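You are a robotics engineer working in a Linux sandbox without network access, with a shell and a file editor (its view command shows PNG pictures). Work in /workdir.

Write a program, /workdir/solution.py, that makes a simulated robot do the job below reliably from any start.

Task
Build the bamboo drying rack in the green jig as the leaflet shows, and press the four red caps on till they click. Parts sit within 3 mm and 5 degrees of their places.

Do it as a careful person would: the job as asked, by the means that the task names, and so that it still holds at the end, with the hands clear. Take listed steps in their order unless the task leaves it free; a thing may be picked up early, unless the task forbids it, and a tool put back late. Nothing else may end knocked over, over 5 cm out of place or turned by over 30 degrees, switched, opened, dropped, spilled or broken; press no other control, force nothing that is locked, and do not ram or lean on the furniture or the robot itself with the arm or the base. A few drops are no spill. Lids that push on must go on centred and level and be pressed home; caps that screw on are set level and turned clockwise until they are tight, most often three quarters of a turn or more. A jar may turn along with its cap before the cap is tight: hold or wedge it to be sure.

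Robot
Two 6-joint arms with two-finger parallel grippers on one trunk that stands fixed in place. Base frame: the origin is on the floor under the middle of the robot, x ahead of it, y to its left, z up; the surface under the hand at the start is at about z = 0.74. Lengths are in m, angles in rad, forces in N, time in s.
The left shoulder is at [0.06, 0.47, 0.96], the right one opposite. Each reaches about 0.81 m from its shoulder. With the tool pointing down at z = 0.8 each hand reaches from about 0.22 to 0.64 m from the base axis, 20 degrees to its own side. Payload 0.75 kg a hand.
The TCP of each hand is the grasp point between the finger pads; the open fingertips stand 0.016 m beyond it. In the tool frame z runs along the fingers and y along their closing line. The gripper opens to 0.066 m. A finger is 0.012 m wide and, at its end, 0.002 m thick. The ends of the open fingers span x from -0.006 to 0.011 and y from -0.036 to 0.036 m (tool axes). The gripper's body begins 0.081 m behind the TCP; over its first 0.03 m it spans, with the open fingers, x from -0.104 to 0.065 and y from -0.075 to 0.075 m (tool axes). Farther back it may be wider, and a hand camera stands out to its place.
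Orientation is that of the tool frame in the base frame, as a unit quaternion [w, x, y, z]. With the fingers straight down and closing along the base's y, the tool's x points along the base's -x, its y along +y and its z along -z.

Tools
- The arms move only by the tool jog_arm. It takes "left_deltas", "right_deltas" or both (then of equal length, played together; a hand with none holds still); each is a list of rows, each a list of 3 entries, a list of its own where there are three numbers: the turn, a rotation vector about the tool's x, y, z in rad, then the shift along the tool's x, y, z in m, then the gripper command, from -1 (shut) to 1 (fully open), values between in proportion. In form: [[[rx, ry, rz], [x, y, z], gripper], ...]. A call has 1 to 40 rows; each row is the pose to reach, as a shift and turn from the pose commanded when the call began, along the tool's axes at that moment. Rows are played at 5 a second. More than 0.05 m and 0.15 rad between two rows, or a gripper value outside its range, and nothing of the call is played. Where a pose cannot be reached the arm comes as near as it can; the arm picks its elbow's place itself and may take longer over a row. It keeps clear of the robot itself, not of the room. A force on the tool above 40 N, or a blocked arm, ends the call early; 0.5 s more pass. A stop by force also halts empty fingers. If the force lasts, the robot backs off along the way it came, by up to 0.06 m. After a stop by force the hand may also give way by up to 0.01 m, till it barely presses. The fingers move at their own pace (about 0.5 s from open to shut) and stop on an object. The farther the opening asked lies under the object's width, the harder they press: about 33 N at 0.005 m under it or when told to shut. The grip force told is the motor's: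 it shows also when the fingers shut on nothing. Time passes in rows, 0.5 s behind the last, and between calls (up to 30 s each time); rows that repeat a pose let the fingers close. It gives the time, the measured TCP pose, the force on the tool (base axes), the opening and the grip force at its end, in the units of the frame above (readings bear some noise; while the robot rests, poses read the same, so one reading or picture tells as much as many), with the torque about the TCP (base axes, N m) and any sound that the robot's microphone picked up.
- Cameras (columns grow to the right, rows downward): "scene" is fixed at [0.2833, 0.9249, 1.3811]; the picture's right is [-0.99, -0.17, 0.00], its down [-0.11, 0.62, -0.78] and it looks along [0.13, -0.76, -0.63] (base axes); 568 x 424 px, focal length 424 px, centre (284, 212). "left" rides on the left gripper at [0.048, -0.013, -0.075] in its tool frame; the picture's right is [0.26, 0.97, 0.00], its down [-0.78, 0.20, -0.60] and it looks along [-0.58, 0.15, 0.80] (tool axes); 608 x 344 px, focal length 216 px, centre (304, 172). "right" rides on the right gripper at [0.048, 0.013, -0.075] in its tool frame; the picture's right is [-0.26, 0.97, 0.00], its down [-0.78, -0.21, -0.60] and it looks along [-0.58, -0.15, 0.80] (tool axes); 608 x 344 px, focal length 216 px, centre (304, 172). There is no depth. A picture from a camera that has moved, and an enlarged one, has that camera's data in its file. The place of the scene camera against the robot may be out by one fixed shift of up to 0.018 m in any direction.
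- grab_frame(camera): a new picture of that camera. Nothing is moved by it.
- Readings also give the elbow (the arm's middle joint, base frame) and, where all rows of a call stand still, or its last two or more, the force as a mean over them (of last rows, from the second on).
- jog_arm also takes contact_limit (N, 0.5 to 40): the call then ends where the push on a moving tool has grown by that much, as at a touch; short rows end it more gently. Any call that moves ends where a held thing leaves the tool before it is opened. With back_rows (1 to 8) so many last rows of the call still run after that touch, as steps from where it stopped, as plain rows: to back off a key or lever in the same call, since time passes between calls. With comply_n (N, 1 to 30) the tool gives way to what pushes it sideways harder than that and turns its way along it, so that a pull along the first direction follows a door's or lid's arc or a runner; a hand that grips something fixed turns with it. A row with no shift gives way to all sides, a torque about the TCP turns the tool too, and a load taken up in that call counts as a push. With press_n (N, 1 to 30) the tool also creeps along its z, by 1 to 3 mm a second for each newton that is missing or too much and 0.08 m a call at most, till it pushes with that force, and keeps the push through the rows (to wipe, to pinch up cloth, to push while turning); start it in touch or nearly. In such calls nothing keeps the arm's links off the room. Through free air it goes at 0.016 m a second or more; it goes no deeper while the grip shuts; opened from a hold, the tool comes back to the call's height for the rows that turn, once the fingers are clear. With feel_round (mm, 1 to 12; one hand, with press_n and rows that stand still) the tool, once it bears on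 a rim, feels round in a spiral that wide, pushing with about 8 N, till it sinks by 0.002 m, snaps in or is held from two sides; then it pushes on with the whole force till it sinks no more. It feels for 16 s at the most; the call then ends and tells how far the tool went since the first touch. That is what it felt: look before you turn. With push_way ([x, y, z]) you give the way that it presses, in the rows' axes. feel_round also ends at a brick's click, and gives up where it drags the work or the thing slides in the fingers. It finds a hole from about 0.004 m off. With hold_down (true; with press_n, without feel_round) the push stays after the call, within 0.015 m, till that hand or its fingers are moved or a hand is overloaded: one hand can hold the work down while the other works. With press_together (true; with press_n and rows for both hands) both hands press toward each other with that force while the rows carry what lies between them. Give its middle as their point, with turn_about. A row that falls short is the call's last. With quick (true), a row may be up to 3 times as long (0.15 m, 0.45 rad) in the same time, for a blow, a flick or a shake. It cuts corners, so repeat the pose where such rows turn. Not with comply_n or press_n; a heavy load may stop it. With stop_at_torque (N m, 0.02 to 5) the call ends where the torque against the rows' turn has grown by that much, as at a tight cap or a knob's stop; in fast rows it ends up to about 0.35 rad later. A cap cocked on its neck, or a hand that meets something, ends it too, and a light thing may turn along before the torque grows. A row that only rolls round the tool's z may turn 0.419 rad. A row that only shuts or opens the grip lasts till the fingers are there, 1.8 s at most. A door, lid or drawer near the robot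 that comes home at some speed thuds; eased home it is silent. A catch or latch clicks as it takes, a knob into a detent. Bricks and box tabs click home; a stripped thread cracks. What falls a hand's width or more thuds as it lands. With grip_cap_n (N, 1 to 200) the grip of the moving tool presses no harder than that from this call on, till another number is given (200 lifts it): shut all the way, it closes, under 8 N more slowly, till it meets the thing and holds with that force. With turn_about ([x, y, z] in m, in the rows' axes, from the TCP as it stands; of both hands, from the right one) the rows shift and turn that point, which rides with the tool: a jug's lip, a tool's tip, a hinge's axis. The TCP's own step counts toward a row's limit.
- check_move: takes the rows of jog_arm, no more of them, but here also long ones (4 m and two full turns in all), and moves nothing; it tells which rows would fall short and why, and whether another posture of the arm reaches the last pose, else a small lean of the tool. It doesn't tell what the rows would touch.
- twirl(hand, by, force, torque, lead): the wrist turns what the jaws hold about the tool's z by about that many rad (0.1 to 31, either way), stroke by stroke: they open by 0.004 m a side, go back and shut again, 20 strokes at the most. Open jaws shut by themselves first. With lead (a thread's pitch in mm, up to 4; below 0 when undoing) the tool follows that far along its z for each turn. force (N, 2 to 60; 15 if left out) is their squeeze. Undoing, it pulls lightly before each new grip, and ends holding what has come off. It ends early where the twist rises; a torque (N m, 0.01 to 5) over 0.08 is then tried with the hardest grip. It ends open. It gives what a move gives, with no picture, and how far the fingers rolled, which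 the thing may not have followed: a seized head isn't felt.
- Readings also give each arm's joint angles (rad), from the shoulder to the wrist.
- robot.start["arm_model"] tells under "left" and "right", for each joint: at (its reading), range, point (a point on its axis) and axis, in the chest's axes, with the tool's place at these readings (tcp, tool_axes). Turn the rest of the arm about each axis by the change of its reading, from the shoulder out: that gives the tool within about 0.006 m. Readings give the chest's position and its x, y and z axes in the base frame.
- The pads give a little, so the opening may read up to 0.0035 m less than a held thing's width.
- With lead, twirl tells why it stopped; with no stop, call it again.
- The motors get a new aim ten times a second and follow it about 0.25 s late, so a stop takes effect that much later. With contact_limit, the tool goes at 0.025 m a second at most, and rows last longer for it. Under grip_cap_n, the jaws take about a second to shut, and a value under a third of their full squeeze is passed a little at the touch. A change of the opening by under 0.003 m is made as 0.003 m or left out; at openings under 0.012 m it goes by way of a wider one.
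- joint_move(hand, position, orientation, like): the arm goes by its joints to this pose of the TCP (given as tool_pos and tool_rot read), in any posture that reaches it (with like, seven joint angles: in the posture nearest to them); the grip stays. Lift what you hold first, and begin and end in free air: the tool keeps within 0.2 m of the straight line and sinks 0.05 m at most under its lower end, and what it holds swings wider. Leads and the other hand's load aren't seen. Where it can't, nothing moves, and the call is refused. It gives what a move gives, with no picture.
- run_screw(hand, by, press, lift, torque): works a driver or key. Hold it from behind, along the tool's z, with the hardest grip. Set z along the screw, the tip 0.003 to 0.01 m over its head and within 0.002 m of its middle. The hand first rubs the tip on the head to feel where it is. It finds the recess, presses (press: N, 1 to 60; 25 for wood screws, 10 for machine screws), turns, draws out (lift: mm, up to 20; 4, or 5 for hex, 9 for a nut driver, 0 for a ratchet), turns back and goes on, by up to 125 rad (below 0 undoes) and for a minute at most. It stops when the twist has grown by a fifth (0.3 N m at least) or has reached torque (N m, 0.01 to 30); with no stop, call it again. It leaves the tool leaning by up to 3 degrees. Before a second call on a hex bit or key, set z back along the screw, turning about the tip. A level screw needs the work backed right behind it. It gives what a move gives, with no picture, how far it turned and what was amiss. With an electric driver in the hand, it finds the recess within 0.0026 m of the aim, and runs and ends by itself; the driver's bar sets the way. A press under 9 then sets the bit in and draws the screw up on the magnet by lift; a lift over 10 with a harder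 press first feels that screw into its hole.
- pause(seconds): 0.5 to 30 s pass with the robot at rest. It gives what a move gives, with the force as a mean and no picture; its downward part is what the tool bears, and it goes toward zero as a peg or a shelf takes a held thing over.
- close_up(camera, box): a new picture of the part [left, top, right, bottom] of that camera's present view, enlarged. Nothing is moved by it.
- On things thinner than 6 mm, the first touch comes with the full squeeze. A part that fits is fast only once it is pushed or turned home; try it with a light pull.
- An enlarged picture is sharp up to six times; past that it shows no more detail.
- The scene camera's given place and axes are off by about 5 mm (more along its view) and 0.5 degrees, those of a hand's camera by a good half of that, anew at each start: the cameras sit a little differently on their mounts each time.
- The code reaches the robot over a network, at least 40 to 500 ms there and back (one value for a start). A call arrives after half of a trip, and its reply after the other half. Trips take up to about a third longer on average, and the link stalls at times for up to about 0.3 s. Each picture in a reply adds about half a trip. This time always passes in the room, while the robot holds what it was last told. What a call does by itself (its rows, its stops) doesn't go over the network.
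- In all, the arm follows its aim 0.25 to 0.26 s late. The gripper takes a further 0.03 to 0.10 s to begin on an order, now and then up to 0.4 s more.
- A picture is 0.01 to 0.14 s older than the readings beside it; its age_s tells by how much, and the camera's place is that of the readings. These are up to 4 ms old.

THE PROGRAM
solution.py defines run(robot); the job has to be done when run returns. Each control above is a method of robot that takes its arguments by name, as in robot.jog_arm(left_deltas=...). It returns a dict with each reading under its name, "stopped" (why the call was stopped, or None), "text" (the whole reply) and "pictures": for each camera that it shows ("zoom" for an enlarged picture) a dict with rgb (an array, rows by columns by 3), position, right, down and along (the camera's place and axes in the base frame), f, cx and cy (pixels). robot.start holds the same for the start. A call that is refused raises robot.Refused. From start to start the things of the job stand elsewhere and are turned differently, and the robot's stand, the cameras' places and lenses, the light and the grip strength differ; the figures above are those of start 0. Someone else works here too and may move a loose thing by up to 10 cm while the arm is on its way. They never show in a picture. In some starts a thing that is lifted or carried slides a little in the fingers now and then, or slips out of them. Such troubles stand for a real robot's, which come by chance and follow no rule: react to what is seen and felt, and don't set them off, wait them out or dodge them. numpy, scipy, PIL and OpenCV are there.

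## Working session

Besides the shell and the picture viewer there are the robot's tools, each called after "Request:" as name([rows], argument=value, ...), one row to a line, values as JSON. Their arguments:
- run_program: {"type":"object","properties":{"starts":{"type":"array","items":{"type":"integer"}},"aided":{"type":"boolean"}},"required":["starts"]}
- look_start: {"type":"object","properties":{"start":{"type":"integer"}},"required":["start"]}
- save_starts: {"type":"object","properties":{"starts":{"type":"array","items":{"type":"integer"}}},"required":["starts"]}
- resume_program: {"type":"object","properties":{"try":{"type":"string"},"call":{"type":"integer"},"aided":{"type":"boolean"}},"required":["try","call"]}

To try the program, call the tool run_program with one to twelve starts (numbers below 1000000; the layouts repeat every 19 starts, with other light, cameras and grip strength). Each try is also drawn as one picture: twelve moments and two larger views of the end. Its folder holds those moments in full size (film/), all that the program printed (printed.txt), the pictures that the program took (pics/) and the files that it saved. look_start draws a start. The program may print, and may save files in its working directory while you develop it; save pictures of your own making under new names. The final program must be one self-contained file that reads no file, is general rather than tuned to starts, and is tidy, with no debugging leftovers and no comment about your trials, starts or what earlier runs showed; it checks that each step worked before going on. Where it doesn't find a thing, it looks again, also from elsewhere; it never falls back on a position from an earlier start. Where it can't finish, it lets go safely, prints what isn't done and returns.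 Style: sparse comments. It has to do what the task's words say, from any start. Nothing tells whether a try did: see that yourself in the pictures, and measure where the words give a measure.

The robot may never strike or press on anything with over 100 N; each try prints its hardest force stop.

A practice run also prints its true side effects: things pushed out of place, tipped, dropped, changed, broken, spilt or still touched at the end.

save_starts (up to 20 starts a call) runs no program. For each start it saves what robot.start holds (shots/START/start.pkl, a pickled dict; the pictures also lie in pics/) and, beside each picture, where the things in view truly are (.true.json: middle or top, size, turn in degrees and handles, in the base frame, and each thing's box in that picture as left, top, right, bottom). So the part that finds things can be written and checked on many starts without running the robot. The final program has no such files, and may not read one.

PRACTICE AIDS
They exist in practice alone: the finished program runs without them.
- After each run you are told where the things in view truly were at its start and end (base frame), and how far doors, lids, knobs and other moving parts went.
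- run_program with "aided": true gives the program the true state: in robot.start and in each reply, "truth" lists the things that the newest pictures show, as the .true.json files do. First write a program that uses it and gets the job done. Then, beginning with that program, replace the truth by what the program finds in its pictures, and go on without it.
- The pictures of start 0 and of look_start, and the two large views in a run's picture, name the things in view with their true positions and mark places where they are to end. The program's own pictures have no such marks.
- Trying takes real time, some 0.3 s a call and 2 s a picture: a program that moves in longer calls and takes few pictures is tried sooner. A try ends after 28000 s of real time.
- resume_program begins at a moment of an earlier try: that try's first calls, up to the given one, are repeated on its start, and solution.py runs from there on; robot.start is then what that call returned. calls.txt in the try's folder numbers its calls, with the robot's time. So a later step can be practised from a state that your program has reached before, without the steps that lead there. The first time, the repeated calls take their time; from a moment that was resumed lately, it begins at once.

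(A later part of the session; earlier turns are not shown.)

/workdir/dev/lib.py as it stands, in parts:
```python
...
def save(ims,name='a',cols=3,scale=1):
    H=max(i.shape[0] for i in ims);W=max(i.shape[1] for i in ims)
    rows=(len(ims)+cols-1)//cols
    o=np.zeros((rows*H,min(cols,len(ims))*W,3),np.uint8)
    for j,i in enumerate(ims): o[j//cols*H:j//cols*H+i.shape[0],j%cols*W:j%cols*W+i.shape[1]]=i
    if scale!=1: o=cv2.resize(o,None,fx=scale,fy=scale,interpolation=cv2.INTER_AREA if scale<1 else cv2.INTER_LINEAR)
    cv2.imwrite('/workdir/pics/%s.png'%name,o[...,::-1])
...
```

```bash
cd /workdir; cat dev/src/e_world.py dev/src/g_bench.py
```

```text
# ---------------------------------------------------------------- parts

class Part:
    def __init__(self, kind, T):
        self.kind, self.shape, self.T = kind, SHAPES[kind], T
        self.seat = None

    @property
    def placed(self):
        return self.seat is not None

    @property
    def middle(self):
        return apply(self.T, [0, 0, self.shape.height / 2])


def crest(shape, T):
    """Points along the face that is up."""
    if not quarters(T):
        return shape.core
    return shape.core * [1, 0, 0] + [0, 0, 0.004] + T[2, :3] * [0, shape.bounds[1, 1] - MM, 0.003]


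def resemblance(views, points, material, thing, others):
    """How many of a thing's points of that material the views show, and how well their colour fits each material."""
    P = apply(thing[1], points)
    shown, total = np.zeros(len(P)), np.zeros(OTHER + 1)
    for view in views:
        uv = view.project(P)
        depth, face = view.cast(uv, [thing])
        seen = view.shows(P) & (face == material) & (depth <= view.cast(uv, others)[0])
        total += view.likeness(view.colours(uv[None])[0])[seen].sum(0)
        shown += seen
    total[RAIL] += 0.6 * total[PALE]
    return (shown > 0).mean(), total / max(shown.sum(), 1)


def lengthwise(views, shape, T, others):
    """By how much the shape has to slide along itself for the colours to fit best."""
    points, material = (shape.pegs, DOWEL) if len(shape.pegs) else (crest(shape, T), shape.material)
    steps = np.arange(-25, 26) * 2 * MM
    P, score = apply(T, points + steps[:, None, None] * [1, 0, 0]), -20 * np.abs(steps)
    for view in views:
        uv, depth = view.project(P), apply(inv(view.T), P)[..., 2]
        in_front = view.cast(uv.reshape(-1, 2), others)[0].reshape(depth.shape) > depth - 2 * MM
        score += (view.shows(P) * in_front * (view.likeness(view.colours(uv))[..., material] - 0.3)).sum(1)
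    return steps[score.argmax()]


def hollow(views, T):
    """Whether the end that should be a cap's top shows the hole."""
    for view in views:
        if unit(view.T[:3, 3] - T[:3, 3]) @ T[:3, 2] > 0.2 and view.shows(apply(T, [0, 0, 0.018])):
            rings = apply(T, [circle(0, radius, 0.018)[0] for radius in (0.002, 0.006)])
            inner, outer = np.median(view.colours(view.project(rings))[..., 0], axis=1)
            trace("hollow", inner, outer)
            if inner < 0.7 * outer:
                return True
    return False


def best_views(views, shape, T, count):
    """Views that show the shape large, from above and from different sides."""
    P = apply(T, shape.core)
    sights = unit(np.array([view.T[:3, 3] - T[:3, 3] for view in views]))
    worth = np.array([view.shows(P) * np.sqrt(view.f) / norm(view.T[:3, 3] - T[:3, 3]) for view in views])
    worth *= sights[:, 2:] ** 4
    chosen, covered = [], np.zeros(len(P))
    while len(chosen) < count and worth.any():
        i = int((np.sqrt(covered + worth) - np.sqrt(covered)).sum(1).argmax())
        chosen.append(views[i])
        covered += worth[i]
        worth *= np.minimum(norm(sights - sights[i], axis=1, keepdims=True) / 0.3 + 0.02, 1) ** 2
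        worth[i] = 0
    return chosen


def nearby(things, T, radius=0.3):
    return [(shape, S) for shape, S in things if norm(S[:2, 3] - T[:2, 3]) < radius]


def loose_spread(kind, height):
    if kind == "cap":
        return np.array([0.01, 0.01, height, 1e-3, 1e-3, 0.5])
    roll = 0.3 if kind in THIN else 0.1 if kind == "foot" else 5 * height
    return np.array([0.015, 0.01, height, roll, 8 * height, 0.06])


def as_it_lies(spread, T):
    return spread[[0, 2, 1, 3, 5, 4]] if quarters(T) % 2 else spread


def stands_out(views, shape, T, others):
    """False where it is as bright beside the part as on it, as on a sheet of paper."""
    for side in (-1, 1):
        ratios = []
        for view in best_views(views, shape, T, 3):
            on = view.project(apply(T, crest(shape, T)))
            beside = view.project(apply(lying(T, shape, 0), shape.core * [1, 0, 1] + [0, side * 0.019, 0]))
            use = view.clear(on) & view.clear(beside) & (view.cast(beside, others + [(shape, T)])[1] == TABLE)
            light = view.colours(np.array([on, beside]))[:, use, 1] + 1
            ratios += list(light[1] / light[0])
        if len(ratios) > 10 and np.median(ratios) > 0.85:
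            return False
    return True


def best_fit(kind, guess, views, others, slack, height):
    """Tries the part as guessed, then slid along, leaning and tipped over."""
    shape, spread = SHAPES[kind], loose_spread(kind, height)
    level = np.minimum(spread, [1, 1, 1, 0.01, 0.003, 1])

    def better(best, T, spread, roll=0.0, gain=0.03, kept=0.8, reaches=(9, 5, 2.5, 1.5)):
        if best and best.share + gain > 0.97:
            return best
        fit = Fit(shape, T, views, as_it_lies(spread, T), others, reaches, rolled(T, shape, roll), slack)
        return fit if not best or fit.share > best.share + gain and fit.support > kept * best.support else best

    guess = lying(guess, shape, quarters(guess))
    best = better(better(None, guess, level), guess, level, reaches=(3, 1.5, 1.5))
    if kind == "cap":
        best = better(best, shift(*(best.T - guess)[:2, 3]) @ guess, level)
        upright = lying(guess, shape, 0)
        tipped = [upright] + [lying(upright @ pose(rz(k * np.pi / 4)), shape, 1) for k in range(4)]
    else:
        slid = guess @ shift((inv(guess) @ best.T)[0, 3] + lengthwise(views, shape, best.T, others))
        if norm((slid - best.T)[:2, 3] @ guess[:2, 0]) > 3 * MM:
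            best, first = better(best, slid, level, kept=0.9), best
            guess = guess if best is first else slid
        if kind == "rail":
            for slid in (best.T @ shift(-NOTCH_PITCH), best.T @ shift(NOTCH_PITCH)):
                best = better(best, lying(slid, shape, quarters(slid)), level, kept=0.9)
        for roll in {"rail": (0,), "foot": (0, -0.3, 0.3)}.get(kind, (0, -0.7, 0.7)):
            best = better(best, guess, spread, roll)
        tipped = [lying(guess, shape, turns) for turns in ((0, 1) if kind in THIN else (0, 1, -1))
                  if turns != quarters(guess)]
    for T in tipped:
        best = better(best, T, spread, gain=0.08, kept=0.7)
    return best


def confirm(kind, guess, views, others, slack, height):
    """Fits a part near the guess, whose height is as doubtful as given; gives its pose if the views bear it out."""
    shape, others = SHAPES[kind], nearby(others, guess)
    views = best_views(views, shape, guess, 3)
    if not views:
        return None
    best = best_fit(kind, guess, views, others, slack, height)
    T = best.T
    shown, colours = resemblance(views, crest(shape, T), shape.material, (shape, T), others)
    colour = colours[shape.material]
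    trace("confirm", kind, best, shown, colour)
    enough, sure = (1.35, 0.74) if kind == "rail" else (1.15, 0.8)
    good = shown > 0.5 and best.share > 0.4 and (colour + best.share > enough or best.share > sure and colour > 0.12)
    if kind == "foot":
        pegs = resemblance(views, shape.pegs, DOWEL, (shape, T), others)[1][DOWEL]
        good = shown > 0.5 and pegs > 0.3 and best.share + pegs + min(colour, 0.4) > 1.4
    if kind == "cap" and hollow(views, T) or kind in THIN and T[2, 2] < -0.5:
        T = rolled(T, shape, np.pi)
    return T if good else None


def slid_along(view, shape, fit, others):
    """A fit somewhere else along the shape's own length that suits the view much better, or else the given one."""
    if fit.share > 0.88:
        return fit
    spread = as_it_lies(np.array([0.005, 0.0025, 0.001, 0.02, 0.005, 0.01]), fit.T)
    slid = [Fit(shape, fit.T @ shift(sign * x), [view], spread, others, (5, 2, 1.5))
            for x in np.arange(0.02, 0.105, 0.008) for sign in (-1, 1)]
    trace("slid", fit, slid)
    better = [other for other in slid if other.share > fit.share + 0.12 and other.support > fit.support]
    return max(better, key=lambda other: other.share, default=fit)


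def candidates(chart, kind, table):
    shape = SHAPES[kind]
    evidence = chart.evidence(shape.material)
    if kind == "cap":
        score, turned = chart.rectangles(evidence, 0.017, 0.017, 0.022, [0])
    else:
        score, turned = chart.rectangles(evidence, shape.length, 0.02, 0.014, np.arange(-90, 90, 3) * DEG)
    for _ in range(COUNTS[kind] + 4):
        at = np.unravel_index(score.argmax(), score.shape)
        if score[at] < (0.76 if kind == "cap" else 0.3):
            break
        T = pose(rz(turned[at]), np.r_[chart.points[at][:2], table + 0.009 * (kind in THIN)])
        trace("candidate", kind, T, score[at])
        local = np.abs(apply(inv(T), chart.points))
        score[(local[..., 0] < max(0.7 * shape.length, 0.018)) & (local[..., 1] < 0.018)] = -1
        yield T


def settled(shape, T, things):
    """The pose in which the shape comes to rest if it is let down on the things, no lower than T."""
    flat, x = pose(rz(heading(T)), T[:3, 3]), np.linspace(-0.5, 0.5, 41) * shape.length
    z = np.arange(0.001, 0.08, 0.002)
    P = apply(flat, np.stack(np.meshgrid(x, [-0.008, 0, 0.008], z, indexing="ij"), -1).reshape(-1, 3))
    solid = np.any([other.distance(apply(inv(S), P)) < 0 for other, S in things], axis=0)
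    ground = (solid.reshape(len(x), 3, -1) * (z + 0.001)).max((1, 2))
    slopes = np.linspace(-0.4, 0.4, 81) * (shape.length > 0.1)
    heights = (ground - slopes[:, None] * x).max(1)
    i = (heights + 0.005 * np.abs(slopes)).argmin()
    return flat @ pose(ry(-np.arctan(slopes[i])), (0, 0, heights[i]))


def overlap(A, B, kind):
    x, y, _ = np.abs(apply(inv(A), B[:3, 3]))
    return x < SHAPES[kind].length / 2 + 0.005 and y < 0.014


def roll_of(T):
    return np.arctan2(T[2, 1], T[2, 2])


def rolled(T, shape, angle):
    """The pose turned about the shape's own long axis."""
    return T @ shift(z=shape.height / 2) @ pose(rx(angle)) @ shift(z=-shape.height / 2)


def quarters(T):
    """By how many quarter turns about its long axis a part has tipped over."""
    roll = roll_of(T)
    return 0 if abs(roll) < 60 * DEG else 2 if abs(roll) > 135 * DEG else int(np.sign(roll))


def lying(T, shape, turns):
    """The pose in which the shape lies on the same ground, tipped over by so many quarter turns."""
    rise = (shape.bounds[1, 1] - shape.height / 2) * (turns % 2 - quarters(T) % 2)
    return shift(z=rise) @ rolled(T, shape, turns * np.pi / 2 - roll_of(T))


LOOK_TURNS = [(yaw, lean) for yaw in np.arange(-12, 12) * np.pi / 12 for lean in np.arange(-0.3, 0.65, 0.15)]
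LOOK_ROTATIONS = np.array([tool_turn(*turn) for turn in LOOK_TURNS])
LOOK_SIGHTS = unit(np.array([(x, y, 1) for x in (-0.15, -0.3, -0.5, -0.8) for y in (-0.4, 0, 0.4)]))


class Bench(Eyes):
    """Keeps track of the parts."""

    def __init__(self, robot):
        super().__init__(robot)
        self.parts = []
        self.bearers = {}
        self.views = []
        self.missed = []

    @property
    def clear_height(self):
        return self.table + 0.125

    def things(self, *without):
        return [(JIG, self.jig)] + [(part.shape, part.T) for part in self.parts if part not in without]

    def placed(self, kind):
        return [part for part in self.parts if part.kind == kind and part.placed]

    def loose(self, kind):
        return [part for part in self.parts if part.kind == kind and not part.placed]

    def on_jig(self, T):
        return (np.abs(apply(inv(self.jig), T[:3, 3])) < JIG.bounds[1])[:2].all()

    def lookout(self, arm, points, side, distance, yaw, earlier):
        """The best tool pose to see the points from: about that far to that side, and away from the earlier views."""
        first, lens = self.robot.start["pictures"][arm.hand], arm.lens()
        centre, size = np.array([first["cx"], first["cy"]]), np.array(first["rgb"].shape[1::-1])
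        free = unhidden(lens, OPEN, first["f"], centre, size)
        turn, sight, far = (a.ravel() for a in np.meshgrid(np.arange(len(LOOK_TURNS)), np.arange(len(LOOK_SIGHTS)),
                                                           [0.85, 1, 1.2, 1.5, 1.9]))
        T = np.tile(np.eye(4), (len(turn), 1, 1))
        T[:, :3, :3] = R = LOOK_ROTATIONS[turn]
        back = -np.einsum("nij,nj->ni", R, LOOK_SIGHTS[sight])
        T[:, :3, 3] = p = points.mean(0) + back * distance * far[:, None] - R @ lens[:3, 3]
        effort = arm.effort(T)
        fine = np.isfinite(effort) & (p[:, 2] > self.table + 0.115) & (arm.side * p[:, 1] > -0.2)
        fine &= (p[:, 0] > 0.18) & (p[:, 0] < self.jig[0, 3] + 0.2)
        T, turn, back, far, effort = T[fine], turn[fine], back[fine], far[fine], effort[fine]
        X = apply(inv(lens), (points - T[:, None, :3, 3]) @ T[:, :3, :3])
        uv = (first["f"] * X[..., :2] / np.maximum(X[..., 2:], 1e-3) + centre).astype(int)
        inside = ((uv > 8) & (uv < size - 8)).all(-1)
        uv *= inside[..., None]
        shown = (inside & (free[uv[..., 1], uv[..., 0]] > 0)).mean(1)
        yaws, leans = np.array(LOOK_TURNS)[turn].T
        cost = 1.2 * np.log(far) + 2 * norm(back - unit(np.array(side)), axis=1) - 5 * shown + 0.1 * effort
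        cost += 0.25 * np.abs(wrap(yaws - yaw)) + 0.2 * np.abs(leans)
        for view in earlier:
            cost += 3 * np.exp(-(norm(back - unit(view.T[:3, 3] - points.mean(0)), axis=1) / 0.3) ** 2)
        for i in np.argsort(cost)[:200]:
            if arm.posture(T[i]) is not None:
                return T[i]
        raise Trouble("a place is out of sight")

    def look(self, arm, points, side=(0, 0, 1), distance=0.22, yaw=None, earlier=()):
        self.take_over(arm)
        goal = self.lookout(arm, points, side, distance, heading(arm.tool) + np.pi if yaw is None else yaw, earlier)
        arm.opening = OPEN
        self.travel(arm, goal, self.clear_height)
        return self.frame(arm, points, 22)

    def look_twice(self, arm, points, across, distance, yaw=None):
        first = self.look(arm, points, [0, 0, 1] - 0.35 * across, distance, yaw)
        return [first, self.look(arm, points, [0, 0, 1] + 0.35 * across, distance, yaw, [first])]

    def look_down(self, x, y, half, arm=None):
        arm = arm or self.arms["left" if y > 0 else "right"]
        steps = np.linspace(-half, half, 6)
        points = np.array([(x + dx, y + dy, self.table + 0.01) for dx in steps for dy in steps])
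        return self.look(arm, points, distance=2.4 * half, yaw=0)

    def scan(self, wide):
        """Pictures of the whole table and their chart; places that the fingers hid are looked at again."""
        x, y = self.jig[:2, 3]
        columns = np.array([0.56, 0.33, 0.11, -0.11, -0.33, -0.56] if wide else [0.44, 0.22, 0, -0.22, -0.44])
        rows = (-0.07, 0.08, 0.23) if wide else (-0.01, 0.2)
        views = [self.look_down(x + dx, y + dy, 0.14)
                 for i, dy in enumerate(columns) for dx in rows[::(-1) ** i]]
        chart = Chart((x - 0.24, y - 0.68), (0.64, 1.32), self.table + 0.014, 0.003)
        for view in views:
            chart.add(view)
        wanted = (np.abs(chart.points[..., :2] - [x + 0.09, y]) < [0.21, 0.52]).all(-1)
        for _ in range(4):
            blind = cv2.blur((wanted & (chart.weight < 0.05)).astype(np.float32), (15, 15))
            if blind.max() < 0.05:
                break
            spot = chart.points.reshape(-1, 3)[blind.argmax()]
            wanted &= norm(chart.points - spot, axis=-1) > 0.04
            with suppress(Trouble):
                views.append(self.look_down(*spot[:2], 0.08))
                chart.add(views[-1])
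        return views, chart

    def misses(self, part):
        """How often a close look has found no such part at that place on the table."""
        return sum(kind == part.kind and overlap(T, part.T, kind) and not self.on_jig(T) for kind, T in self.missed)

    def list_parts(self, kind, guesses, views, most_misses):
        """Adds the parts that the views bear out; those that lie tipped, or where none was found before, come last."""
        def suspicion(part):
            return abs(quarters(part.T)) + 2 * self.misses(part)

        wanted = COUNTS[kind] - len(self.placed(kind))
        for guess in guesses:
            if sum(not suspicion(part) for part in self.loose(kind)) == wanted:
                break
            known = self.placed(kind) + self.loose(kind)
            beyond = guess[0, 3] > self.jig[0, 3] + (0.24 if kind == "slat" else 0.38)
            if beyond or any(overlap(part.T, guess, kind) for part in known):
                continue
            T = confirm(kind, guess, views, self.things(), 1 * MM, (4 if kind in THIN else 1.5) * MM)
            if T is None or any(overlap(part.T, T, kind) for part in known) or self.misses(Part(kind, T)) > most_misses:
                continue
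            if kind != "slat" or self.on_jig(T) or stands_out(views, SHAPES[kind], T, self.things()):
                self.parts.append(Part(kind, T))
        for part in sorted(self.loose(kind), key=suspicion)[wanted:]:
            self.parts.remove(part)

    def caps_on_rack(self, views):
        chart = Chart(self.jig[:2, 3] - [0.13, 0.17], (0.26, 0.34), self.jig[2, 3] + 0.05, 0.003)
        for view in views:
            chart.add(view)
        rack = self.things(*self.placed("foot"))
        return [settled(SHAPES["cap"], T, rack) for T in candidates(chart, "cap", self.table)]

    def survey(self, wide=False, expected=()):
        """Lists the loose parts anew."""
        views, chart = self.scan(wide)
        expected = list(expected) + [(part.kind, part.T) for part in self.parts if not part.placed]
        self.parts = [part for part in self.parts if part.placed]
        for kind, shape in SHAPES.items():
            guesses = [T for name, T in expected if name == kind]
            guesses += [settled(shape, T, self.things()) for T in candidates(chart, kind, self.table)]
            guesses += self.caps_on_rack(views) if kind == "cap" and self.placed("slat") else []
            self.list_parts(kind, guesses, views, np.inf if wide else 1)
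        for kind in THIN:
            level = [part.T for part in self.loose(kind) if (np.abs(part.T[2, :2]) < [0.03, 0.1]).all()]
            self.bearers.setdefault(kind, [T for T in level if T[2, 3] > self.table + 0.008])
        trace("survey", self, chart, views)

    def views_of(self, arm, part, yaw=None):
        shape = part.shape
        points = apply(part.T, np.vstack([shape.core, shape.pegs, shape.bounds, shape.bounds * [1, -1, 1]]))
        across = unit(np.cross([0, 0, 1], part.T[:3, 0]))
        if part.kind == "cap":
            points = part.middle + 0.025 * np.array([(1, 0, 0), (-1, 0, 0), (0, 1, 0), (0, -1, 0), (0, 0, 0)])
        if part.kind == "cap" and quarters(part.T) % 2 == 0:
            across = unit(np.cross([0, 0, 1], part.middle - arm.shoulder))
        self.views = self.look_twice(arm, points, across, 0.2 if shape.length < 0.25 else 0.23, yaw)
        return self.views

    def measure(self, part, views, *guesses, slack=MM):
        for guess in (part.T, *guesses):
            T = confirm(part.kind, guess, views, self.things(part), slack, (1.5 if part.kind == "cap" else 4) * MM)
            if T is not None:
                part.T = T
                return
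        self.missed.append((part.kind, part.T))
        raise Trouble(f"a {part.kind} is not where it was expected")

    def anchor(self, view, *without, held=()):
        """The small shift by which the jig and the rack lie off in this view; the view is corrected by it."""
        riders = [(part.shape, part.T) for part in self.parts if part.placed and part not in without]
        hiding = [(part.shape, part.T) for part in self.parts if not part.placed or part in without] + list(held)
        spread = np.r_[[1.5 * MM] * 3, [0.15 * DEG] * 3]
        fit = Fit(JIG, self.jig, [view], spread, nearby(hiding, self.jig), (4, 2, 1), riders=riders)
        off = fit.T @ inv(self.jig)
        view.T = inv(off) @ view.T
        return off
```

```bash
cd /workdir; python dev/final.py; cp solution.py dev/final_064.py; python -m py_compile solution.py && grep -cE "trace\(|open\(|pickle|truth" solution.py; grep -nE "trace\(|open\(|pickle|truth" solution.py
```

```text
once: ['run'] [] []
2304 lines
1
34:    angle = np.arctan2(norm(s), (np.trace(R) - 1) / 2)
```

Request:
run_program(starts=[5000,5001,5002,5003,5004,5005,5006,5007,5008,5009,5010,5011])

```text
start 5000: the program ran to its end; ended at 1919 s after 1281 calls; force stops 0; side effects: none; picture: runs/064_start5000/film.png
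truly, at the start (base frame, m): dowelled foot middle [0.596, 0.17, 0.767], turned -180.0 degrees; notched rail middle [0.473, 0.316, 0.748], turned -7.0 degrees; green cover strip middle [0.436, 0.432, 0.756], turned 4.0 degrees; dowelled foot middle [0.61, -0.05, 0.767], turned 34.0 degrees; notched rail middle [0.405, 0.378, 0.748], turned 1.0 degrees; green cover strip middle [0.404, 0.532, 0.744], turned 0.0 degrees; bamboo slat middle [0.397, -0.096, 0.756], turned 2.0 degrees; bamboo slat middle [0.405, -0.146, 0.756], turned 0.0 degrees; bamboo slat middle [0.429, -0.201, 0.756], turned -5.0 degrees; bamboo slat middle [0.392, -0.266, 0.756], turned -1.0 degrees; bamboo slat middle [0.405, -0.308, 0.756], turned 0.0 degrees; dowel cap middle [0.533, -0.328, 0.749], turned -180.0 degrees; dowel cap middle [0.327, -0.366, 0.749], turned -70.0 degrees; dowel cap middle [0.571, -0.195, 0.749], turned 135.0 degrees; dowel cap middle [0.427, -0.351, 0.749], turned 99.0 degrees; red cracker pack middle [0.36, -0.425, 0.75], turned -2.0 degrees
truly, at the end (base frame, m): dowelled foot middle [0.409, -0.008, 0.779], turned -90.0 degrees; notched rail middle [0.485, 0.115, 0.778], turned -90.0 degrees; green cover strip middle [0.485, 0.115, 0.79], turned -90.0 degrees; dowelled foot middle [0.409, 0.238, 0.779], turned 90.0 degrees; notched rail middle [0.335, 0.115, 0.778], turned -90.0 degrees; green cover strip middle [0.335, 0.115, 0.79], turned -90.0 degrees; bamboo slat middle [0.409, 0.199, 0.782], turned 0.0 degrees; bamboo slat middle [0.41, 0.157, 0.782], turned 0.0 degrees; bamboo slat middle [0.411, 0.115, 0.782], turned 0.0 degrees; bamboo slat middle [0.411, 0.073, 0.782], turned 180.0 degrees; bamboo slat middle [0.409, 0.032, 0.782], turned 0.0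 degrees; dowel cap middle [0.484, -0.008, 0.803], turned -97.0 degrees; dowel cap middle [0.334, -0.008, 0.803], turned -86.0 degrees; dowel cap middle [0.484, 0.238, 0.803], turned -170.0 degrees; dowel cap middle [0.334, 0.238, 0.803], turned 165.0 degrees; red cracker pack middle [0.36, -0.425, 0.75], turned -2.0 degrees
The rack is built.

start 5001: the program ran to its end; ended at 1874 s after 1162 calls; force stops 0; side effects: none; picture: runs/064_start5001/film.png
truly, at the start (base frame, m): dowelled foot middle [0.622, 0.372, 0.767], turned -3.0 degrees; notched rail middle [0.477, 0.518, 0.748], turned 7.0 degrees; green cover strip middle [0.469, 0.644, 0.756], turned 0.0 degrees; dowelled foot middle [0.602, 0.133, 0.767], turned 6.0 degrees; notched rail middle [0.447, 0.585, 0.748], turned -1.0 degrees; green cover strip middle [0.435, 0.693, 0.756], turned 0.0 degrees; bamboo slat middle [0.397, 0.1, 0.756], turned -1.0 degrees; bamboo slat middle [0.38, 0.057, 0.756], turned 0.0 degrees; bamboo slat middle [0.421, 0.005, 0.756], turned -5.0 degrees; bamboo slat middle [0.387, -0.063, 0.756], turned -2.0 degrees; bamboo slat middle [0.397, -0.124, 0.756], turned 2.0 degrees; dowel cap middle [0.533, 0.082, 0.749], turned -139.0 degrees; dowel cap middle [0.583, -0.139, 0.749], turned -25.0 degrees; dowel cap middle [0.561, 0.295, 0.749], turned -66.0 degrees; dowel cap middle [0.602, -0.017, 0.749], turned 176.0 degrees; red cracker pack middle [0.36, -0.225, 0.75], turned -2.0 degrees
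truly, at the end (base frame, m): dowelled foot middle [0.41, 0.192, 0.779], turned 90.0 degrees; notched rail middle [0.485, 0.314, 0.778], turned -90.0 degrees; green cover strip middle [0.484, 0.314, 0.79], turned -90.0 degrees; dowelled foot middle [0.41, 0.436, 0.779], turned -90.0 degrees; notched rail middle [0.334, 0.314, 0.778], turned -90.0 degrees; green cover strip middle [0.334, 0.314, 0.79], turned -90.0 degrees; bamboo slat middle [0.41, 0.398, 0.782], turned 0.0 degrees; bamboo slat middle [0.41, 0.355, 0.782], turned 0.0 degrees; bamboo slat middle [0.41, 0.313, 0.782], turned 0.0 degrees; bamboo slat middle [0.411, 0.272, 0.782], turned 0.0 degrees; bamboo slat middle [0.409, 0.23, 0.782], turned 0.0 degrees; dowel cap middle [0.335, 0.436, 0.803], turned -86.0 degrees; dowel cap middle [0.335, 0.192, 0.803], turned 44.0 degrees; dowel cap middle [0.485, 0.436, 0.803], turned -26.0 degrees; dowel cap middle [0.485, 0.192, 0.803], turned 173.0 degrees; red cracker pack middle [0.36, -0.225, 0.75], turned -2.0 degrees
truly, parts that move: noodle cracker box right front ear turns from 90 (shut) to 0 (open) degrees: -0 at the start, -0 to -0 on the way, -0 at the end
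Trouble: a rail has been moved.
The rack is built.

start 5002: the program ran to its end; ended at 1723 s after 1168 calls; force stops 0; side effects: none; picture: runs/064_start5002/film.png
truly, at the start (base frame, m): dowelled foot middle [0.589, 0.156, 0.767], turned -17.0 degrees; notched rail middle [0.444, 0.327, 0.748], turned 0.0 degrees; green cover strip middle [0.43, 0.439, 0.756], turned 2.0 degrees; dowelled foot middle [0.578, -0.11, 0.767], turned -10.0 degrees; notched rail middle [0.447, 0.371, 0.748], turned 0.0 degrees; green cover strip middle [0.402, 0.495, 0.756], turned 4.0 degrees; bamboo slat middle [0.423, -0.1, 0.756], turned 1.0 degrees; bamboo slat middle [0.403, -0.153, 0.756], turned 1.0 degrees; bamboo slat middle [0.404, -0.212, 0.756], turned 0.0 degrees; bamboo slat middle [0.414, -0.269, 0.756], turned 0.0 degrees; bamboo slat middle [0.435, -0.338, 0.753], turned 15.0 degrees; dowel cap middle [0.645, -0.111, 0.749], turned 174.0 degrees; dowel cap middle [0.392, -0.05, 0.749], turned 160.0 degrees; dowel cap middle [0.659, 0.112, 0.749], turned 101.0 degrees; dowel cap middle [0.62, -0.29, 0.749], turned -46.0 degrees; red cracker pack middle [0.36, -0.425, 0.75], turned -2.0 degrees
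truly, at the end (base frame, m): dowelled foot middle [0.409, 0.237, 0.779], turned 90.0 degrees; notched rail middle [0.335, 0.115, 0.778], turned -90.0 degrees; green cover strip middle [0.335, 0.115, 0.79], turned -90.0 degrees; dowelled foot middle [0.411, -0.008, 0.779], turned -90.0 degrees; notched rail middle [0.485, 0.115, 0.778], turned -90.0 degrees; green cover strip middle [0.485, 0.114, 0.79], turned -90.0 degrees; bamboo slat middle [0.409, 0.199, 0.782], turned 0.0 degrees; bamboo slat middle [0.41, 0.157, 0.782], turned 0.0 degrees; bamboo slat middle [0.411, 0.115, 0.782], turned 0.0 degrees; bamboo slat middle [0.411, 0.073, 0.782], turned 180.0 degrees; bamboo slat middle [0.412, 0.031, 0.782], turned 180.0 degrees; dowel cap middle [0.336, -0.008, 0.803], turned 168.0 degrees; dowel cap middle [0.484, 0.237, 0.803], turned 122.0 degrees; dowel cap middle [0.334, 0.237, 0.803], turned 134.0 degrees; dowel cap middle [0.486, -0.008, 0.803], turned 14.0 degrees; red cracker pack middle [0.36, -0.425, 0.75], turned -2.0 degrees
The rack is built.

start 5003: the program ran to its end; ended at 1768 s after 1270 calls; force stops 0; side effects: none; picture: runs/064_start5003/film.png
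truly, at the start (base frame, m): dowelled foot middle [0.51, 0.135, 0.767], turned 10.0 degrees; notched rail middle [0.394, 0.365, 0.748], turned 0.0 degrees; green cover strip middle [0.415, 0.469, 0.756], turned 1.0 degrees; dowelled foot middle [0.601, 0.265, 0.767], turned 165.0 degrees; notched rail middle [0.383, 0.417, 0.748], turned 1.0 degrees; green cover strip middle [0.419, 0.538, 0.756], turned 11.0 degrees; bamboo slat middle [0.399, -0.028, 0.754], turned -3.0 degrees; bamboo slat middle [0.36, -0.077, 0.756], turned -2.0 degrees; bamboo slat middle [0.469, -0.154, 0.752], turned 3.0 degrees; bamboo slat middle [0.359, -0.216, 0.756], turned -1.0 degrees; bamboo slat middle [0.438, -0.287, 0.752], turned -4.0 degrees; dowel cap middle [0.619, -0.077, 0.749], turned 89.0 degrees; dowel cap middle [0.492, -0.225, 0.749], turned -139.0 degrees; dowel cap middle [0.61, 0.075, 0.749], turned -43.0 degrees; dowel cap middle [0.627, -0.026, 0.749], turned 143.0 degrees; red cracker pack middle [0.31, -0.375, 0.75], turned -2.0 degrees
truly, at the end (base frame, m): dowelled foot middle [0.359, 0.042, 0.779], turned 90.0 degrees; notched rail middle [0.284, 0.164, 0.778], turned -90.0 degrees; green cover strip middle [0.284, 0.164, 0.79], turned -90.0 degrees; dowelled foot middle [0.359, 0.287, 0.779], turned -90.0 degrees; notched rail middle [0.434, 0.164, 0.778], turned -90.0 degrees; green cover strip middle [0.434, 0.164, 0.79], turned -90.0 degrees; bamboo slat middle [0.359, 0.248, 0.782], turned 0.0 degrees; bamboo slat middle [0.36, 0.206, 0.782], turned 0.0 degrees; bamboo slat middle [0.358, 0.164, 0.782], turned 0.0 degrees; bamboo slat middle [0.358, 0.122, 0.782], turned 0.0 degrees; bamboo slat middle [0.358, 0.081, 0.782], turned 0.0 degrees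; dowel cap middle [0.284, 0.042, 0.803], turned 95.0 degrees; dowel cap middle [0.434, 0.042, 0.803], turned -70.0 degrees; dowel cap middle [0.434, 0.286, 0.803], turned -78.0 degrees; dowel cap middle [0.284, 0.287, 0.803], turned -107.0 degrees; red cracker pack middle [0.31, -0.375, 0.75], turned -2.0 degrees
Trouble: a rail did not go in.
Trouble: a rail has been moved.
The rack is built.

start 5004: the program ran to its end; ended at 2165 s after 1523 calls; force stops 0; side effects: none; picture: runs/064_start5004/film.png
truly, at the start (base frame, m): dowelled foot middle [0.614, 0.13, 0.767], turned 167.0 degrees; notched rail middle [0.442, 0.322, 0.748], turned -1.0 degrees; green cover strip middle [0.435, 0.437, 0.756], turned 0.0 degrees; dowelled foot middle [0.713, -0.276, 0.767], turned -4.0 degrees; notched rail middle [0.42, 0.385, 0.748], turned 5.0 degrees; green cover strip middle [0.466, 0.535, 0.744], turned 0.0 degrees; bamboo slat middle [0.392, -0.091, 0.756], turned 6.0 degrees; bamboo slat middle [0.404, -0.148, 0.756], turned -1.0 degrees; bamboo slat middle [0.405, -0.2, 0.756], turned 0.0 degrees; bamboo slat middle [0.364, -0.247, 0.754], turned 1.0 degrees; bamboo slat middle [0.446, -0.301, 0.754], turned 0.0 degrees; dowel cap middle [0.639, -0.241, 0.749], turned -11.0 degrees; dowel cap middle [0.534, -0.162, 0.749], turned -163.0 degrees; dowel cap middle [0.539, -0.37, 0.749], turned 46.0 degrees; dowel cap middle [0.671, -0.097, 0.749], turned 159.0 degrees; red cracker pack middle [0.36, -0.425, 0.75], turned -2.0 degrees
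truly, at the end (base frame, m): dowelled foot middle [0.409, -0.008, 0.779], turned -90.0 degrees; notched rail middle [0.485, 0.114, 0.778], turned -90.0 degrees; green cover strip middle [0.334, 0.115, 0.79], turned -90.0 degrees; dowelled foot middle [0.409, 0.237, 0.779], turned 90.0 degrees; notched rail middle [0.335, 0.115, 0.778], turned -90.0 degrees; green cover strip middle [0.484, 0.114, 0.79], turned -90.0 degrees; bamboo slat middle [0.41, 0.198, 0.782], turned 0.0 degrees; bamboo slat middle [0.41, 0.156, 0.782], turned 0.0 degrees; bamboo slat middle [0.411, 0.115, 0.782], turned 0.0 degrees; bamboo slat middle [0.409, 0.072, 0.782], turned 0.0 degrees; bamboo slat middle [0.411, 0.03, 0.782], turned 180.0 degrees; dowel cap middle [0.334, 0.237, 0.803], turned -110.0 degrees; dowel cap middle [0.484, -0.008, 0.803], turned 108.0 degrees; dowel cap middle [0.484, 0.236, 0.803], turned -92.0 degrees; red cracker pack middle [0.36, -0.425, 0.75], turned -2.0 degrees; green cracker pack middle [0.515, -0.47, 0.75], turned -87.0 degrees
truly, parts that move: noodle cracker box inner wall turns from 90 (shut) to 0 (open) degrees: -0 at the start, -0 to -0 on the way, -0 at the end
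Trouble: a rail has been moved.
Trouble: a rail did not go in.
The rack is built.

start 5005: the program ran to its end; ended at 1669 s after 1146 calls; force stops 0; side effects: none; picture: runs/064_start5005/film.png
truly, at the start (base frame, m): dowelled foot middle [0.629, 0.348, 0.767], turned 4.0 degrees; notched rail middle [0.469, 0.52, 0.748], turned 6.0 degrees; green cover strip middle [0.433, 0.648, 0.756], turned 1.0 degrees; dowelled foot middle [0.578, 0.003, 0.767], turned 28.0 degrees; notched rail middle [0.46, 0.574, 0.748], turned 0.0 degrees; green cover strip middle [0.469, 0.726, 0.75], turned 0.0 degrees; bamboo slat middle [0.405, 0.108, 0.756], turned 0.0 degrees; bamboo slat middle [0.405, 0.054, 0.756], turned 0.0 degrees; bamboo slat middle [0.405, 0.0, 0.756], turned 0.0 degrees; bamboo slat middle [0.391, -0.055, 0.756], turned 7.0 degrees; bamboo slat middle [0.405, -0.108, 0.756], turned 0.0 degrees; dowel cap middle [0.404, 0.146, 0.749], turned 91.0 degrees; dowel cap middle [0.634, 0.17, 0.749], turned -1.0 degrees; dowel cap middle [0.323, -0.163, 0.749], turned 75.0 degrees; dowel cap middle [0.548, -0.171, 0.749], turned 88.0 degrees; red cracker pack middle [0.36, -0.225, 0.75], turned -2.0 degrees
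truly, at the end (base frame, m): dowelled foot middle [0.41, 0.193, 0.779], turned 90.0 degrees; notched rail middle [0.485, 0.314, 0.778], turned -90.0 degrees; green cover strip middle [0.485, 0.314, 0.79], turned -90.0 degrees; dowelled foot middle [0.41, 0.436, 0.779], turned 90.0 degrees; notched rail middle [0.335, 0.314, 0.778], turned -90.0 degrees; green cover strip middle [0.336, 0.314, 0.79], turned -90.0 degrees; bamboo slat middle [0.411, 0.23, 0.782], turned 0.0 degrees; bamboo slat middle [0.411, 0.398, 0.782], turned 0.0 degrees; bamboo slat middle [0.411, 0.356, 0.782], turned 0.0 degrees; bamboo slat middle [0.411, 0.314, 0.782], turned 180.0 degrees; bamboo slat middle [0.411, 0.272, 0.782], turned 0.0 degrees; dowel cap middle [0.485, 0.436, 0.803], turned -159.0 degrees; dowel cap middle [0.335, 0.436, 0.803], turned 69.0 degrees; dowel cap middle [0.485, 0.192, 0.803], turned 61.0 degrees; dowel cap middle [0.335, 0.193, 0.803], turned 70.0 degrees; red cracker pack middle [0.36, -0.225, 0.75], turned -2.0 degrees
truly, parts that move: noodle cracker box right front ear turns from 90 (shut) to 0 (open) degrees: -0 at the start, -0 to -0 on the way, -0 at the end; noodle cracker box front wall turns from 90 (shut) to 0 (open) degrees: -0 at the start, -0 to -0 on the way, -0 at the end
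Trouble: a rail has been moved.
Trouble: the left arm stopped.
The rack is built.

start 5006: the program ran to its end; ended at 1644 s after 1134 calls; force stops 0; side effects: none; picture: runs/064_start5006/film.png
truly, at the start (base frame, m): dowelled foot middle [0.618, 0.14, 0.767], turned 21.0 degrees; notched rail middle [0.494, 0.33, 0.748], turned -1.0 degrees; green cover strip middle [0.435, 0.437, 0.756], turned 0.0 degrees; dowelled foot middle [0.618, -0.099, 0.767], turned 18.0 degrees; notched rail middle [0.454, 0.39, 0.748], turned 3.0 degrees; green cover strip middle [0.436, 0.485, 0.756], turned 4.0 degrees; bamboo slat middle [0.385, -0.09, 0.756], turned -1.0 degrees; bamboo slat middle [0.408, -0.146, 0.756], turned 0.0 degrees; bamboo slat middle [0.408, -0.201, 0.756], turned 1.0 degrees; bamboo slat middle [0.403, -0.254, 0.756], turned 4.0 degrees; bamboo slat middle [0.463, -0.307, 0.756], turned 4.0 degrees; dowel cap middle [0.666, -0.322, 0.749], turned -45.0 degrees; dowel cap middle [0.543, 0.113, 0.749], turned 81.0 degrees; dowel cap middle [0.544, -0.225, 0.749], turned 40.0 degrees; dowel cap middle [0.626, -0.261, 0.749], turned 19.0 degrees; red cracker pack middle [0.36, -0.425, 0.75], turned -2.0 degrees
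truly, at the end (base frame, m): dowelled foot middle [0.409, -0.008, 0.779], turned 90.0 degrees; notched rail middle [0.335, 0.114, 0.778], turned -90.0 degrees; green cover strip middle [0.334, 0.114, 0.79], turned -90.0 degrees; dowelled foot middle [0.409, 0.237, 0.779], turned 90.0 degrees; notched rail middle [0.484, 0.114, 0.778], turned -90.0 degrees; green cover strip middle [0.484, 0.114, 0.79], turned -90.0 degrees; bamboo slat middle [0.409, 0.198, 0.782], turned 0.0 degrees; bamboo slat middle [0.41, 0.156, 0.782], turned 0.0 degrees; bamboo slat middle [0.41, 0.114, 0.782], turned 0.0 degrees; bamboo slat middle [0.41, 0.072, 0.782], turned 180.0 degrees; bamboo slat middle [0.41, 0.03, 0.782], turned 180.0 degrees; dowel cap middle [0.484, -0.008, 0.803], turned -23.0 degrees; dowel cap middle [0.484, 0.237, 0.803], turned 43.0 degrees; dowel cap middle [0.334, 0.237, 0.803], turned 109.0 degrees; red cracker pack middle [0.36, -0.425, 0.75], turned -2.0 degrees; green cracker pack middle [0.515, -0.47, 0.75], turned -87.0 degrees
Trouble: a cap has been moved.
The rack is built.

start 5007: the program ran to its end; ended at 1791 s after 1204 calls; force stops 0; side effects: none; picture: runs/064_start5007/film.png
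truly, at the start (base frame, m): dowelled foot middle [0.449, 0.424, 0.767], turned 99.0 degrees; notched rail middle [0.412, 0.361, 0.748], turned 1.0 degrees; green cover strip middle [0.466, 0.493, 0.756], turned 4.0 degrees; dowelled foot middle [0.564, -0.044, 0.767], turned -8.0 degrees; notched rail middle [0.638, 0.348, 0.748], turned 89.0 degrees; green cover strip middle [0.412, 0.581, 0.751], turned 8.0 degrees; bamboo slat middle [0.422, -0.057, 0.756], turned 0.0 degrees; bamboo slat middle [0.405, -0.096, 0.756], turned 0.0 degrees; bamboo slat middle [0.388, -0.153, 0.756], turned 2.0 degrees; bamboo slat middle [0.41, -0.205, 0.756], turned -5.0 degrees; bamboo slat middle [0.417, -0.298, 0.751], turned -7.0 degrees; dowel cap middle [0.382, -0.015, 0.749], turned 179.0 degrees; dowel cap middle [0.57, -0.191, 0.749], turned -26.0 degrees; dowel cap middle [0.619, -0.12, 0.749], turned -156.0 degrees; dowel cap middle [0.627, -0.227, 0.749], turned -23.0 degrees; red cracker pack middle [0.36, -0.375, 0.75], turned -2.0 degrees
truly, at the end (base frame, m): dowelled foot middle [0.41, 0.043, 0.779], turned 90.0 degrees; notched rail middle [0.485, 0.166, 0.778], turned -90.0 degrees; green cover strip middle [0.485, 0.165, 0.79], turned -90.0 degrees; dowelled foot middle [0.409, 0.288, 0.779], turned 90.0 degrees; notched rail middle [0.335, 0.166, 0.778], turned -90.0 degrees; green cover strip middle [0.335, 0.166, 0.79], turned -90.0 degrees; bamboo slat middle [0.409, 0.249, 0.782], turned 0.0 degrees; bamboo slat middle [0.41, 0.207, 0.782], turned 0.0 degrees; bamboo slat middle [0.41, 0.166, 0.782], turned 0.0 degrees; bamboo slat middle [0.409, 0.123, 0.782], turned 0.0 degrees; bamboo slat middle [0.41, 0.082, 0.782], turned 0.0 degrees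; dowel cap middle [0.484, 0.288, 0.803], turned -167.0 degrees; dowel cap middle [0.485, 0.043, 0.803], turned -7.0 degrees; dowel cap middle [0.334, 0.287, 0.803], turned -67.0 degrees; dowel cap middle [0.335, 0.043, 0.803], turned 8.0 degrees; red cracker pack middle [0.36, -0.375, 0.75], turned -2.0 degrees
Trouble: a foot has been moved.
Trouble: a foot has been moved.
The rack is built.

start 5008: the program ran to its end; ended at 1908 s after 1149 calls; force stops 0; side effects: none; picture: runs/064_start5008/film.png
truly, at the start (base frame, m): dowelled foot middle [0.633, 0.24, 0.767], turned -175.0 degrees; notched rail middle [0.41, 0.32, 0.748], turned -3.0 degrees; green cover strip middle [0.435, 0.437, 0.756], turned 0.0 degrees; dowelled foot middle [0.563, 0.126, 0.767], turned 180.0 degrees; notched rail middle [0.41, 0.38, 0.748], turned -5.0 degrees; green cover strip middle [0.436, 0.491, 0.756], turned 4.0 degrees; bamboo slat middle [0.405, -0.092, 0.756], turned 0.0 degrees; bamboo slat middle [0.386, -0.149, 0.756], turned 5.0 degrees; bamboo slat middle [0.405, -0.2, 0.756], turned 0.0 degrees; bamboo slat middle [0.402, -0.266, 0.756], turned 0.0 degrees; bamboo slat middle [0.38, -0.312, 0.756], turned 2.0 degrees; dowel cap middle [0.628, -0.124, 0.749], turned -136.0 degrees; dowel cap middle [0.47, -0.05, 0.749], turned -128.0 degrees; dowel cap middle [0.583, -0.199, 0.749], turned -103.0 degrees; dowel cap middle [0.597, -0.263, 0.749], turned 68.0 degrees
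truly, at the end (base frame, m): dowelled foot middle [0.409, 0.237, 0.779], turned 90.0 degrees; notched rail middle [0.335, 0.115, 0.778], turned -90.0 degrees; green cover strip middle [0.335, 0.115, 0.79], turned -90.0 degrees; dowelled foot middle [0.41, -0.007, 0.779], turned -90.0 degrees; notched rail middle [0.485, 0.115, 0.778], turned -90.0 degrees; green cover strip middle [0.484, 0.115, 0.79], turned -90.0 degrees; bamboo slat middle [0.41, 0.198, 0.782], turned 0.0 degrees; bamboo slat middle [0.409, 0.157, 0.782], turned 0.0 degrees; bamboo slat middle [0.409, 0.115, 0.782], turned 0.0 degrees; bamboo slat middle [0.409, 0.073, 0.782], turned 180.0 degrees; bamboo slat middle [0.41, 0.031, 0.782], turned 0.0 degrees; dowel cap middle [0.334, 0.237, 0.803], turned -49.0 degrees; dowel cap middle [0.484, 0.237, 0.803], turned -144.0 degrees; dowel cap middle [0.485, -0.007, 0.803], turned -68.0 degrees; dowel cap middle [0.335, -0.007, 0.803], turned 119.0 degrees
The rack is built.

start 5009: the program ran to its end; ended at 1812 s after 1039 calls; force stops 0; side effects: none; picture: runs/064_start5009/film.png
truly, at the start (base frame, m): dowelled foot middle [0.567, 0.186, 0.767], turned -3.0 degrees; notched rail middle [0.417, 0.329, 0.748], turned 0.0 degrees; green cover strip middle [0.467, 0.434, 0.756], turned 4.0 degrees; dowelled foot middle [0.637, 0.26, 0.767], turned -174.0 degrees; notched rail middle [0.415, 0.371, 0.748], turned 0.0 degrees; green cover strip middle [0.435, 0.493, 0.756], turned 0.0 degrees; bamboo slat middle [0.418, -0.073, 0.756], turned 1.0 degrees; bamboo slat middle [0.463, -0.132, 0.756], turned -3.0 degrees; bamboo slat middle [0.398, -0.191, 0.756], turned -8.0 degrees; bamboo slat middle [0.408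, -0.251, 0.756], turned -2.0 degrees; bamboo slat middle [0.424, -0.297, 0.756], turned -2.0 degrees; dowel cap middle [0.599, -0.032, 0.749], turned 80.0 degrees; dowel cap middle [0.593, -0.14, 0.749], turned -95.0 degrees; dowel cap middle [0.556, -0.301, 0.749], turned 124.0 degrees; dowel cap middle [0.564, -0.344, 0.749], turned 44.0 degrees
truly, at the end (base frame, m): dowelled foot middle [0.409, -0.008, 0.779], turned 90.0 degrees; notched rail middle [0.335, 0.115, 0.778], turned -90.0 degrees; green cover strip middle [0.334, 0.115, 0.79], turned -90.0 degrees; dowelled foot middle [0.409, 0.237, 0.779], turned -90.0 degrees; notched rail middle [0.485, 0.114, 0.778], turned -90.0 degrees; green cover strip middle [0.484, 0.114, 0.79], turned -90.0 degrees; bamboo slat middle [0.409, 0.198, 0.782], turned 0.0 degrees; bamboo slat middle [0.41, 0.156, 0.782], turned 0.0 degrees; bamboo slat middle [0.41, 0.114, 0.782], turned 0.0 degrees; bamboo slat middle [0.41, 0.072, 0.782], turned 180.0 degrees; bamboo slat middle [0.41, 0.03, 0.782], turned 0.0 degrees; dowel cap middle [0.484, 0.237, 0.803], turned 171.0 degrees; dowel cap middle [0.334, 0.237, 0.803], turned -76.0 degrees; dowel cap middle [0.334, -0.008, 0.803], turned -149.0 degrees; dowel cap middle [0.484, -0.008, 0.803], turned 18.0 degrees
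The rack is built.

start 5010: the program ran to its end; ended at 1857 s after 1245 calls; force stops 0; side effects: none; picture: runs/064_start5010/film.png
truly, at the start (base frame, m): dowelled foot middle [0.612, 0.151, 0.767], turned -29.0 degrees; notched rail middle [0.414, 0.362, 0.748], turned 4.0 degrees; green cover strip middle [0.436, 0.493, 0.756], turned -1.0 degrees; dowelled foot middle [0.462, -0.304, 0.767], turned 87.0 degrees; notched rail middle [0.405, 0.424, 0.748], turned -2.0 degrees; green cover strip middle [0.507, 0.557, 0.756], turned -8.0 degrees; bamboo slat middle [0.391, -0.036, 0.756], turned -5.0 degrees; bamboo slat middle [0.405, -0.096, 0.756], turned 0.0 degrees; bamboo slat middle [0.42, -0.159, 0.756], turned -2.0 degrees; bamboo slat middle [0.48, -0.204, 0.755], turned 1.0 degrees; bamboo slat middle [0.405, -0.258, 0.756], turned 0.0 degrees; dowel cap middle [0.563, -0.009, 0.749], turned 87.0 degrees; dowel cap middle [0.543, -0.07, 0.749], turned 52.0 degrees; dowel cap middle [0.639, -0.272, 0.749], turned 92.0 degrees; dowel cap middle [0.553, -0.156, 0.749], turned 175.0 degrees; red cracker pack middle [0.36, -0.375, 0.75], turned -2.0 degrees
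truly, at the end (base frame, m): dowelled foot middle [0.41, 0.287, 0.779], turned 90.0 degrees; notched rail middle [0.335, 0.165, 0.778], turned -90.0 degrees; green cover strip middle [0.485, 0.165, 0.79], turned -90.0 degrees; dowelled foot middle [0.41, 0.043, 0.779], turned -90.0 degrees; notched rail middle [0.484, 0.165, 0.778], turned -90.0 degrees; green cover strip middle [0.335, 0.165, 0.79], turned -90.0 degrees; bamboo slat middle [0.409, 0.249, 0.782], turned 0.0 degrees; bamboo slat middle [0.41, 0.207, 0.782], turned 0.0 degrees; bamboo slat middle [0.409, 0.165, 0.782], turned 0.0 degrees; bamboo slat middle [0.409, 0.123, 0.782], turned 0.0 degrees; bamboo slat middle [0.409, 0.081, 0.782], turned -180.0 degrees; dowel cap middle [0.485, 0.288, 0.803], turned 150.0 degrees; dowel cap middle [0.335, 0.287, 0.803], turned 89.0 degrees; dowel cap middle [0.335, 0.043, 0.803], turned 128.0 degrees; dowel cap middle [0.485, 0.043, 0.803], turned -140.0 degrees; red cracker pack middle [0.36, -0.375, 0.75], turned -2.0 degrees
Trouble: the left arm stopped.
Trouble: a slat is out of reach.
The rack is built.

start 5011: the program ran to its end; ended at 1945 s after 1380 calls; force stops 0; side effects: none; picture: runs/064_start5011/film.png
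truly, at the start (base frame, m): dowelled foot middle [0.601, 0.177, 0.767], turned 8.0 degrees; notched rail middle [0.426, 0.308, 0.748], turned -1.0 degrees; green cover strip middle [0.435, 0.441, 0.756], turned 5.0 degrees; dowelled foot middle [0.596, -0.067, 0.767], turned -1.0 degrees; notched rail middle [0.509, 0.367, 0.748], turned -175.0 degrees; green cover strip middle [0.435, 0.493, 0.756], turned 0.0 degrees; bamboo slat middle [0.405, -0.092, 0.756], turned 0.0 degrees; bamboo slat middle [0.432, -0.154, 0.756], turned -1.0 degrees; bamboo slat middle [0.515, -0.204, 0.753], turned -2.0 degrees; bamboo slat middle [0.383, -0.251, 0.756], turned 2.0 degrees; bamboo slat middle [0.368, -0.34, 0.75], turned 0.0 degrees; dowel cap middle [0.745, -0.265, 0.749], turned 154.0 degrees; dowel cap middle [0.675, -0.294, 0.749], turned -38.0 degrees; dowel cap middle [0.546, 0.017, 0.749], turned -129.0 degrees; dowel cap middle [0.584, -0.247, 0.749], turned -62.0 degrees; red cracker pack middle [0.36, -0.425, 0.75], turned -2.0 degrees
truly, at the end (base frame, m): dowelled foot middle [0.409, -0.007, 0.779], turned 90.0 degrees; notched rail middle [0.335, 0.115, 0.778], turned -90.0 degrees; green cover strip middle [0.335, 0.115, 0.79], turned -90.0 degrees; dowelled foot middle [0.409, 0.238, 0.779], turned 90.0 degrees; notched rail middle [0.485, 0.115, 0.778], turned 90.0 degrees; green cover strip middle [0.485, 0.115, 0.79], turned -90.0 degrees; bamboo slat middle [0.409, 0.2, 0.782], turned 0.0 degrees; bamboo slat middle [0.41, 0.157, 0.782], turned 0.0 degrees; bamboo slat middle [0.409, 0.115, 0.782], turned 0.0 degrees; bamboo slat middle [0.411, 0.073, 0.782], turned -180.0 degrees; bamboo slat middle [0.41, 0.032, 0.782], turned 0.0 degrees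; dowel cap middle [0.334, -0.007, 0.803], turned 140.0 degrees; dowel cap middle [0.484, 0.238, 0.803], turned -115.0 degrees; dowel cap middle [0.334, 0.238, 0.803], turned 2.0 degrees; red cracker pack middle [0.36, -0.425, 0.75], turned -2.0 degrees; rack leaflet middle [0.796, 0.158, 0.873], turned -82.0 degrees
The rack is built.
```

```bash
cd /workdir; for s in 5004 5006 5011; do ls runs/064_start$s/pics | grep png | tail -5; tail -22 runs/064_start$s/calls.txt | cut -c1-150 | head -4; done
python - <<'E'
from PIL import Image
import glob
rows=[]
W=Image.new('RGB',(4*456,3*258))
for i,s in enumerate((5004,5006,5011)):
    fs=sorted(glob.glob(f'/workdir/runs/064_start{s}/pics/*.png'),key=lambda f:int(f.split('/')[-1].split('_')[0]))[-4:]
    for j,f in enumerate(fs):
        W.paste(Image.open(f).convert('RGB').resize((456,258)),(j*456,i*258))
W.save('/workdir/pics/a.png')
E
```

```text
981_zoom.png
983_zoom.png
985_zoom.png
987_zoom.png
989_right.png
1502 2108.9 s jog_arm
1503 2110.1 s jog_arm
1504 2110.2 s grab_frame
1505 2110.4 s close_up
963_zoom.png
982_zoom.png
984_zoom.png
986_left.png
999_left.png
1113 1587.0 s jog_arm
1114 1587.7 s jog_arm
1115 1588.9 s jog_arm
1116 1589.0 s grab_frame
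987_zoom.png
989_zoom.png
992_zoom.png
994_zoom.png
996_left.png
1359 1893.7 s jog_arm
1360 1894.5 s jog_arm
1361 1895.8 s jog_arm
1362 1895.9 s grab_frame
```

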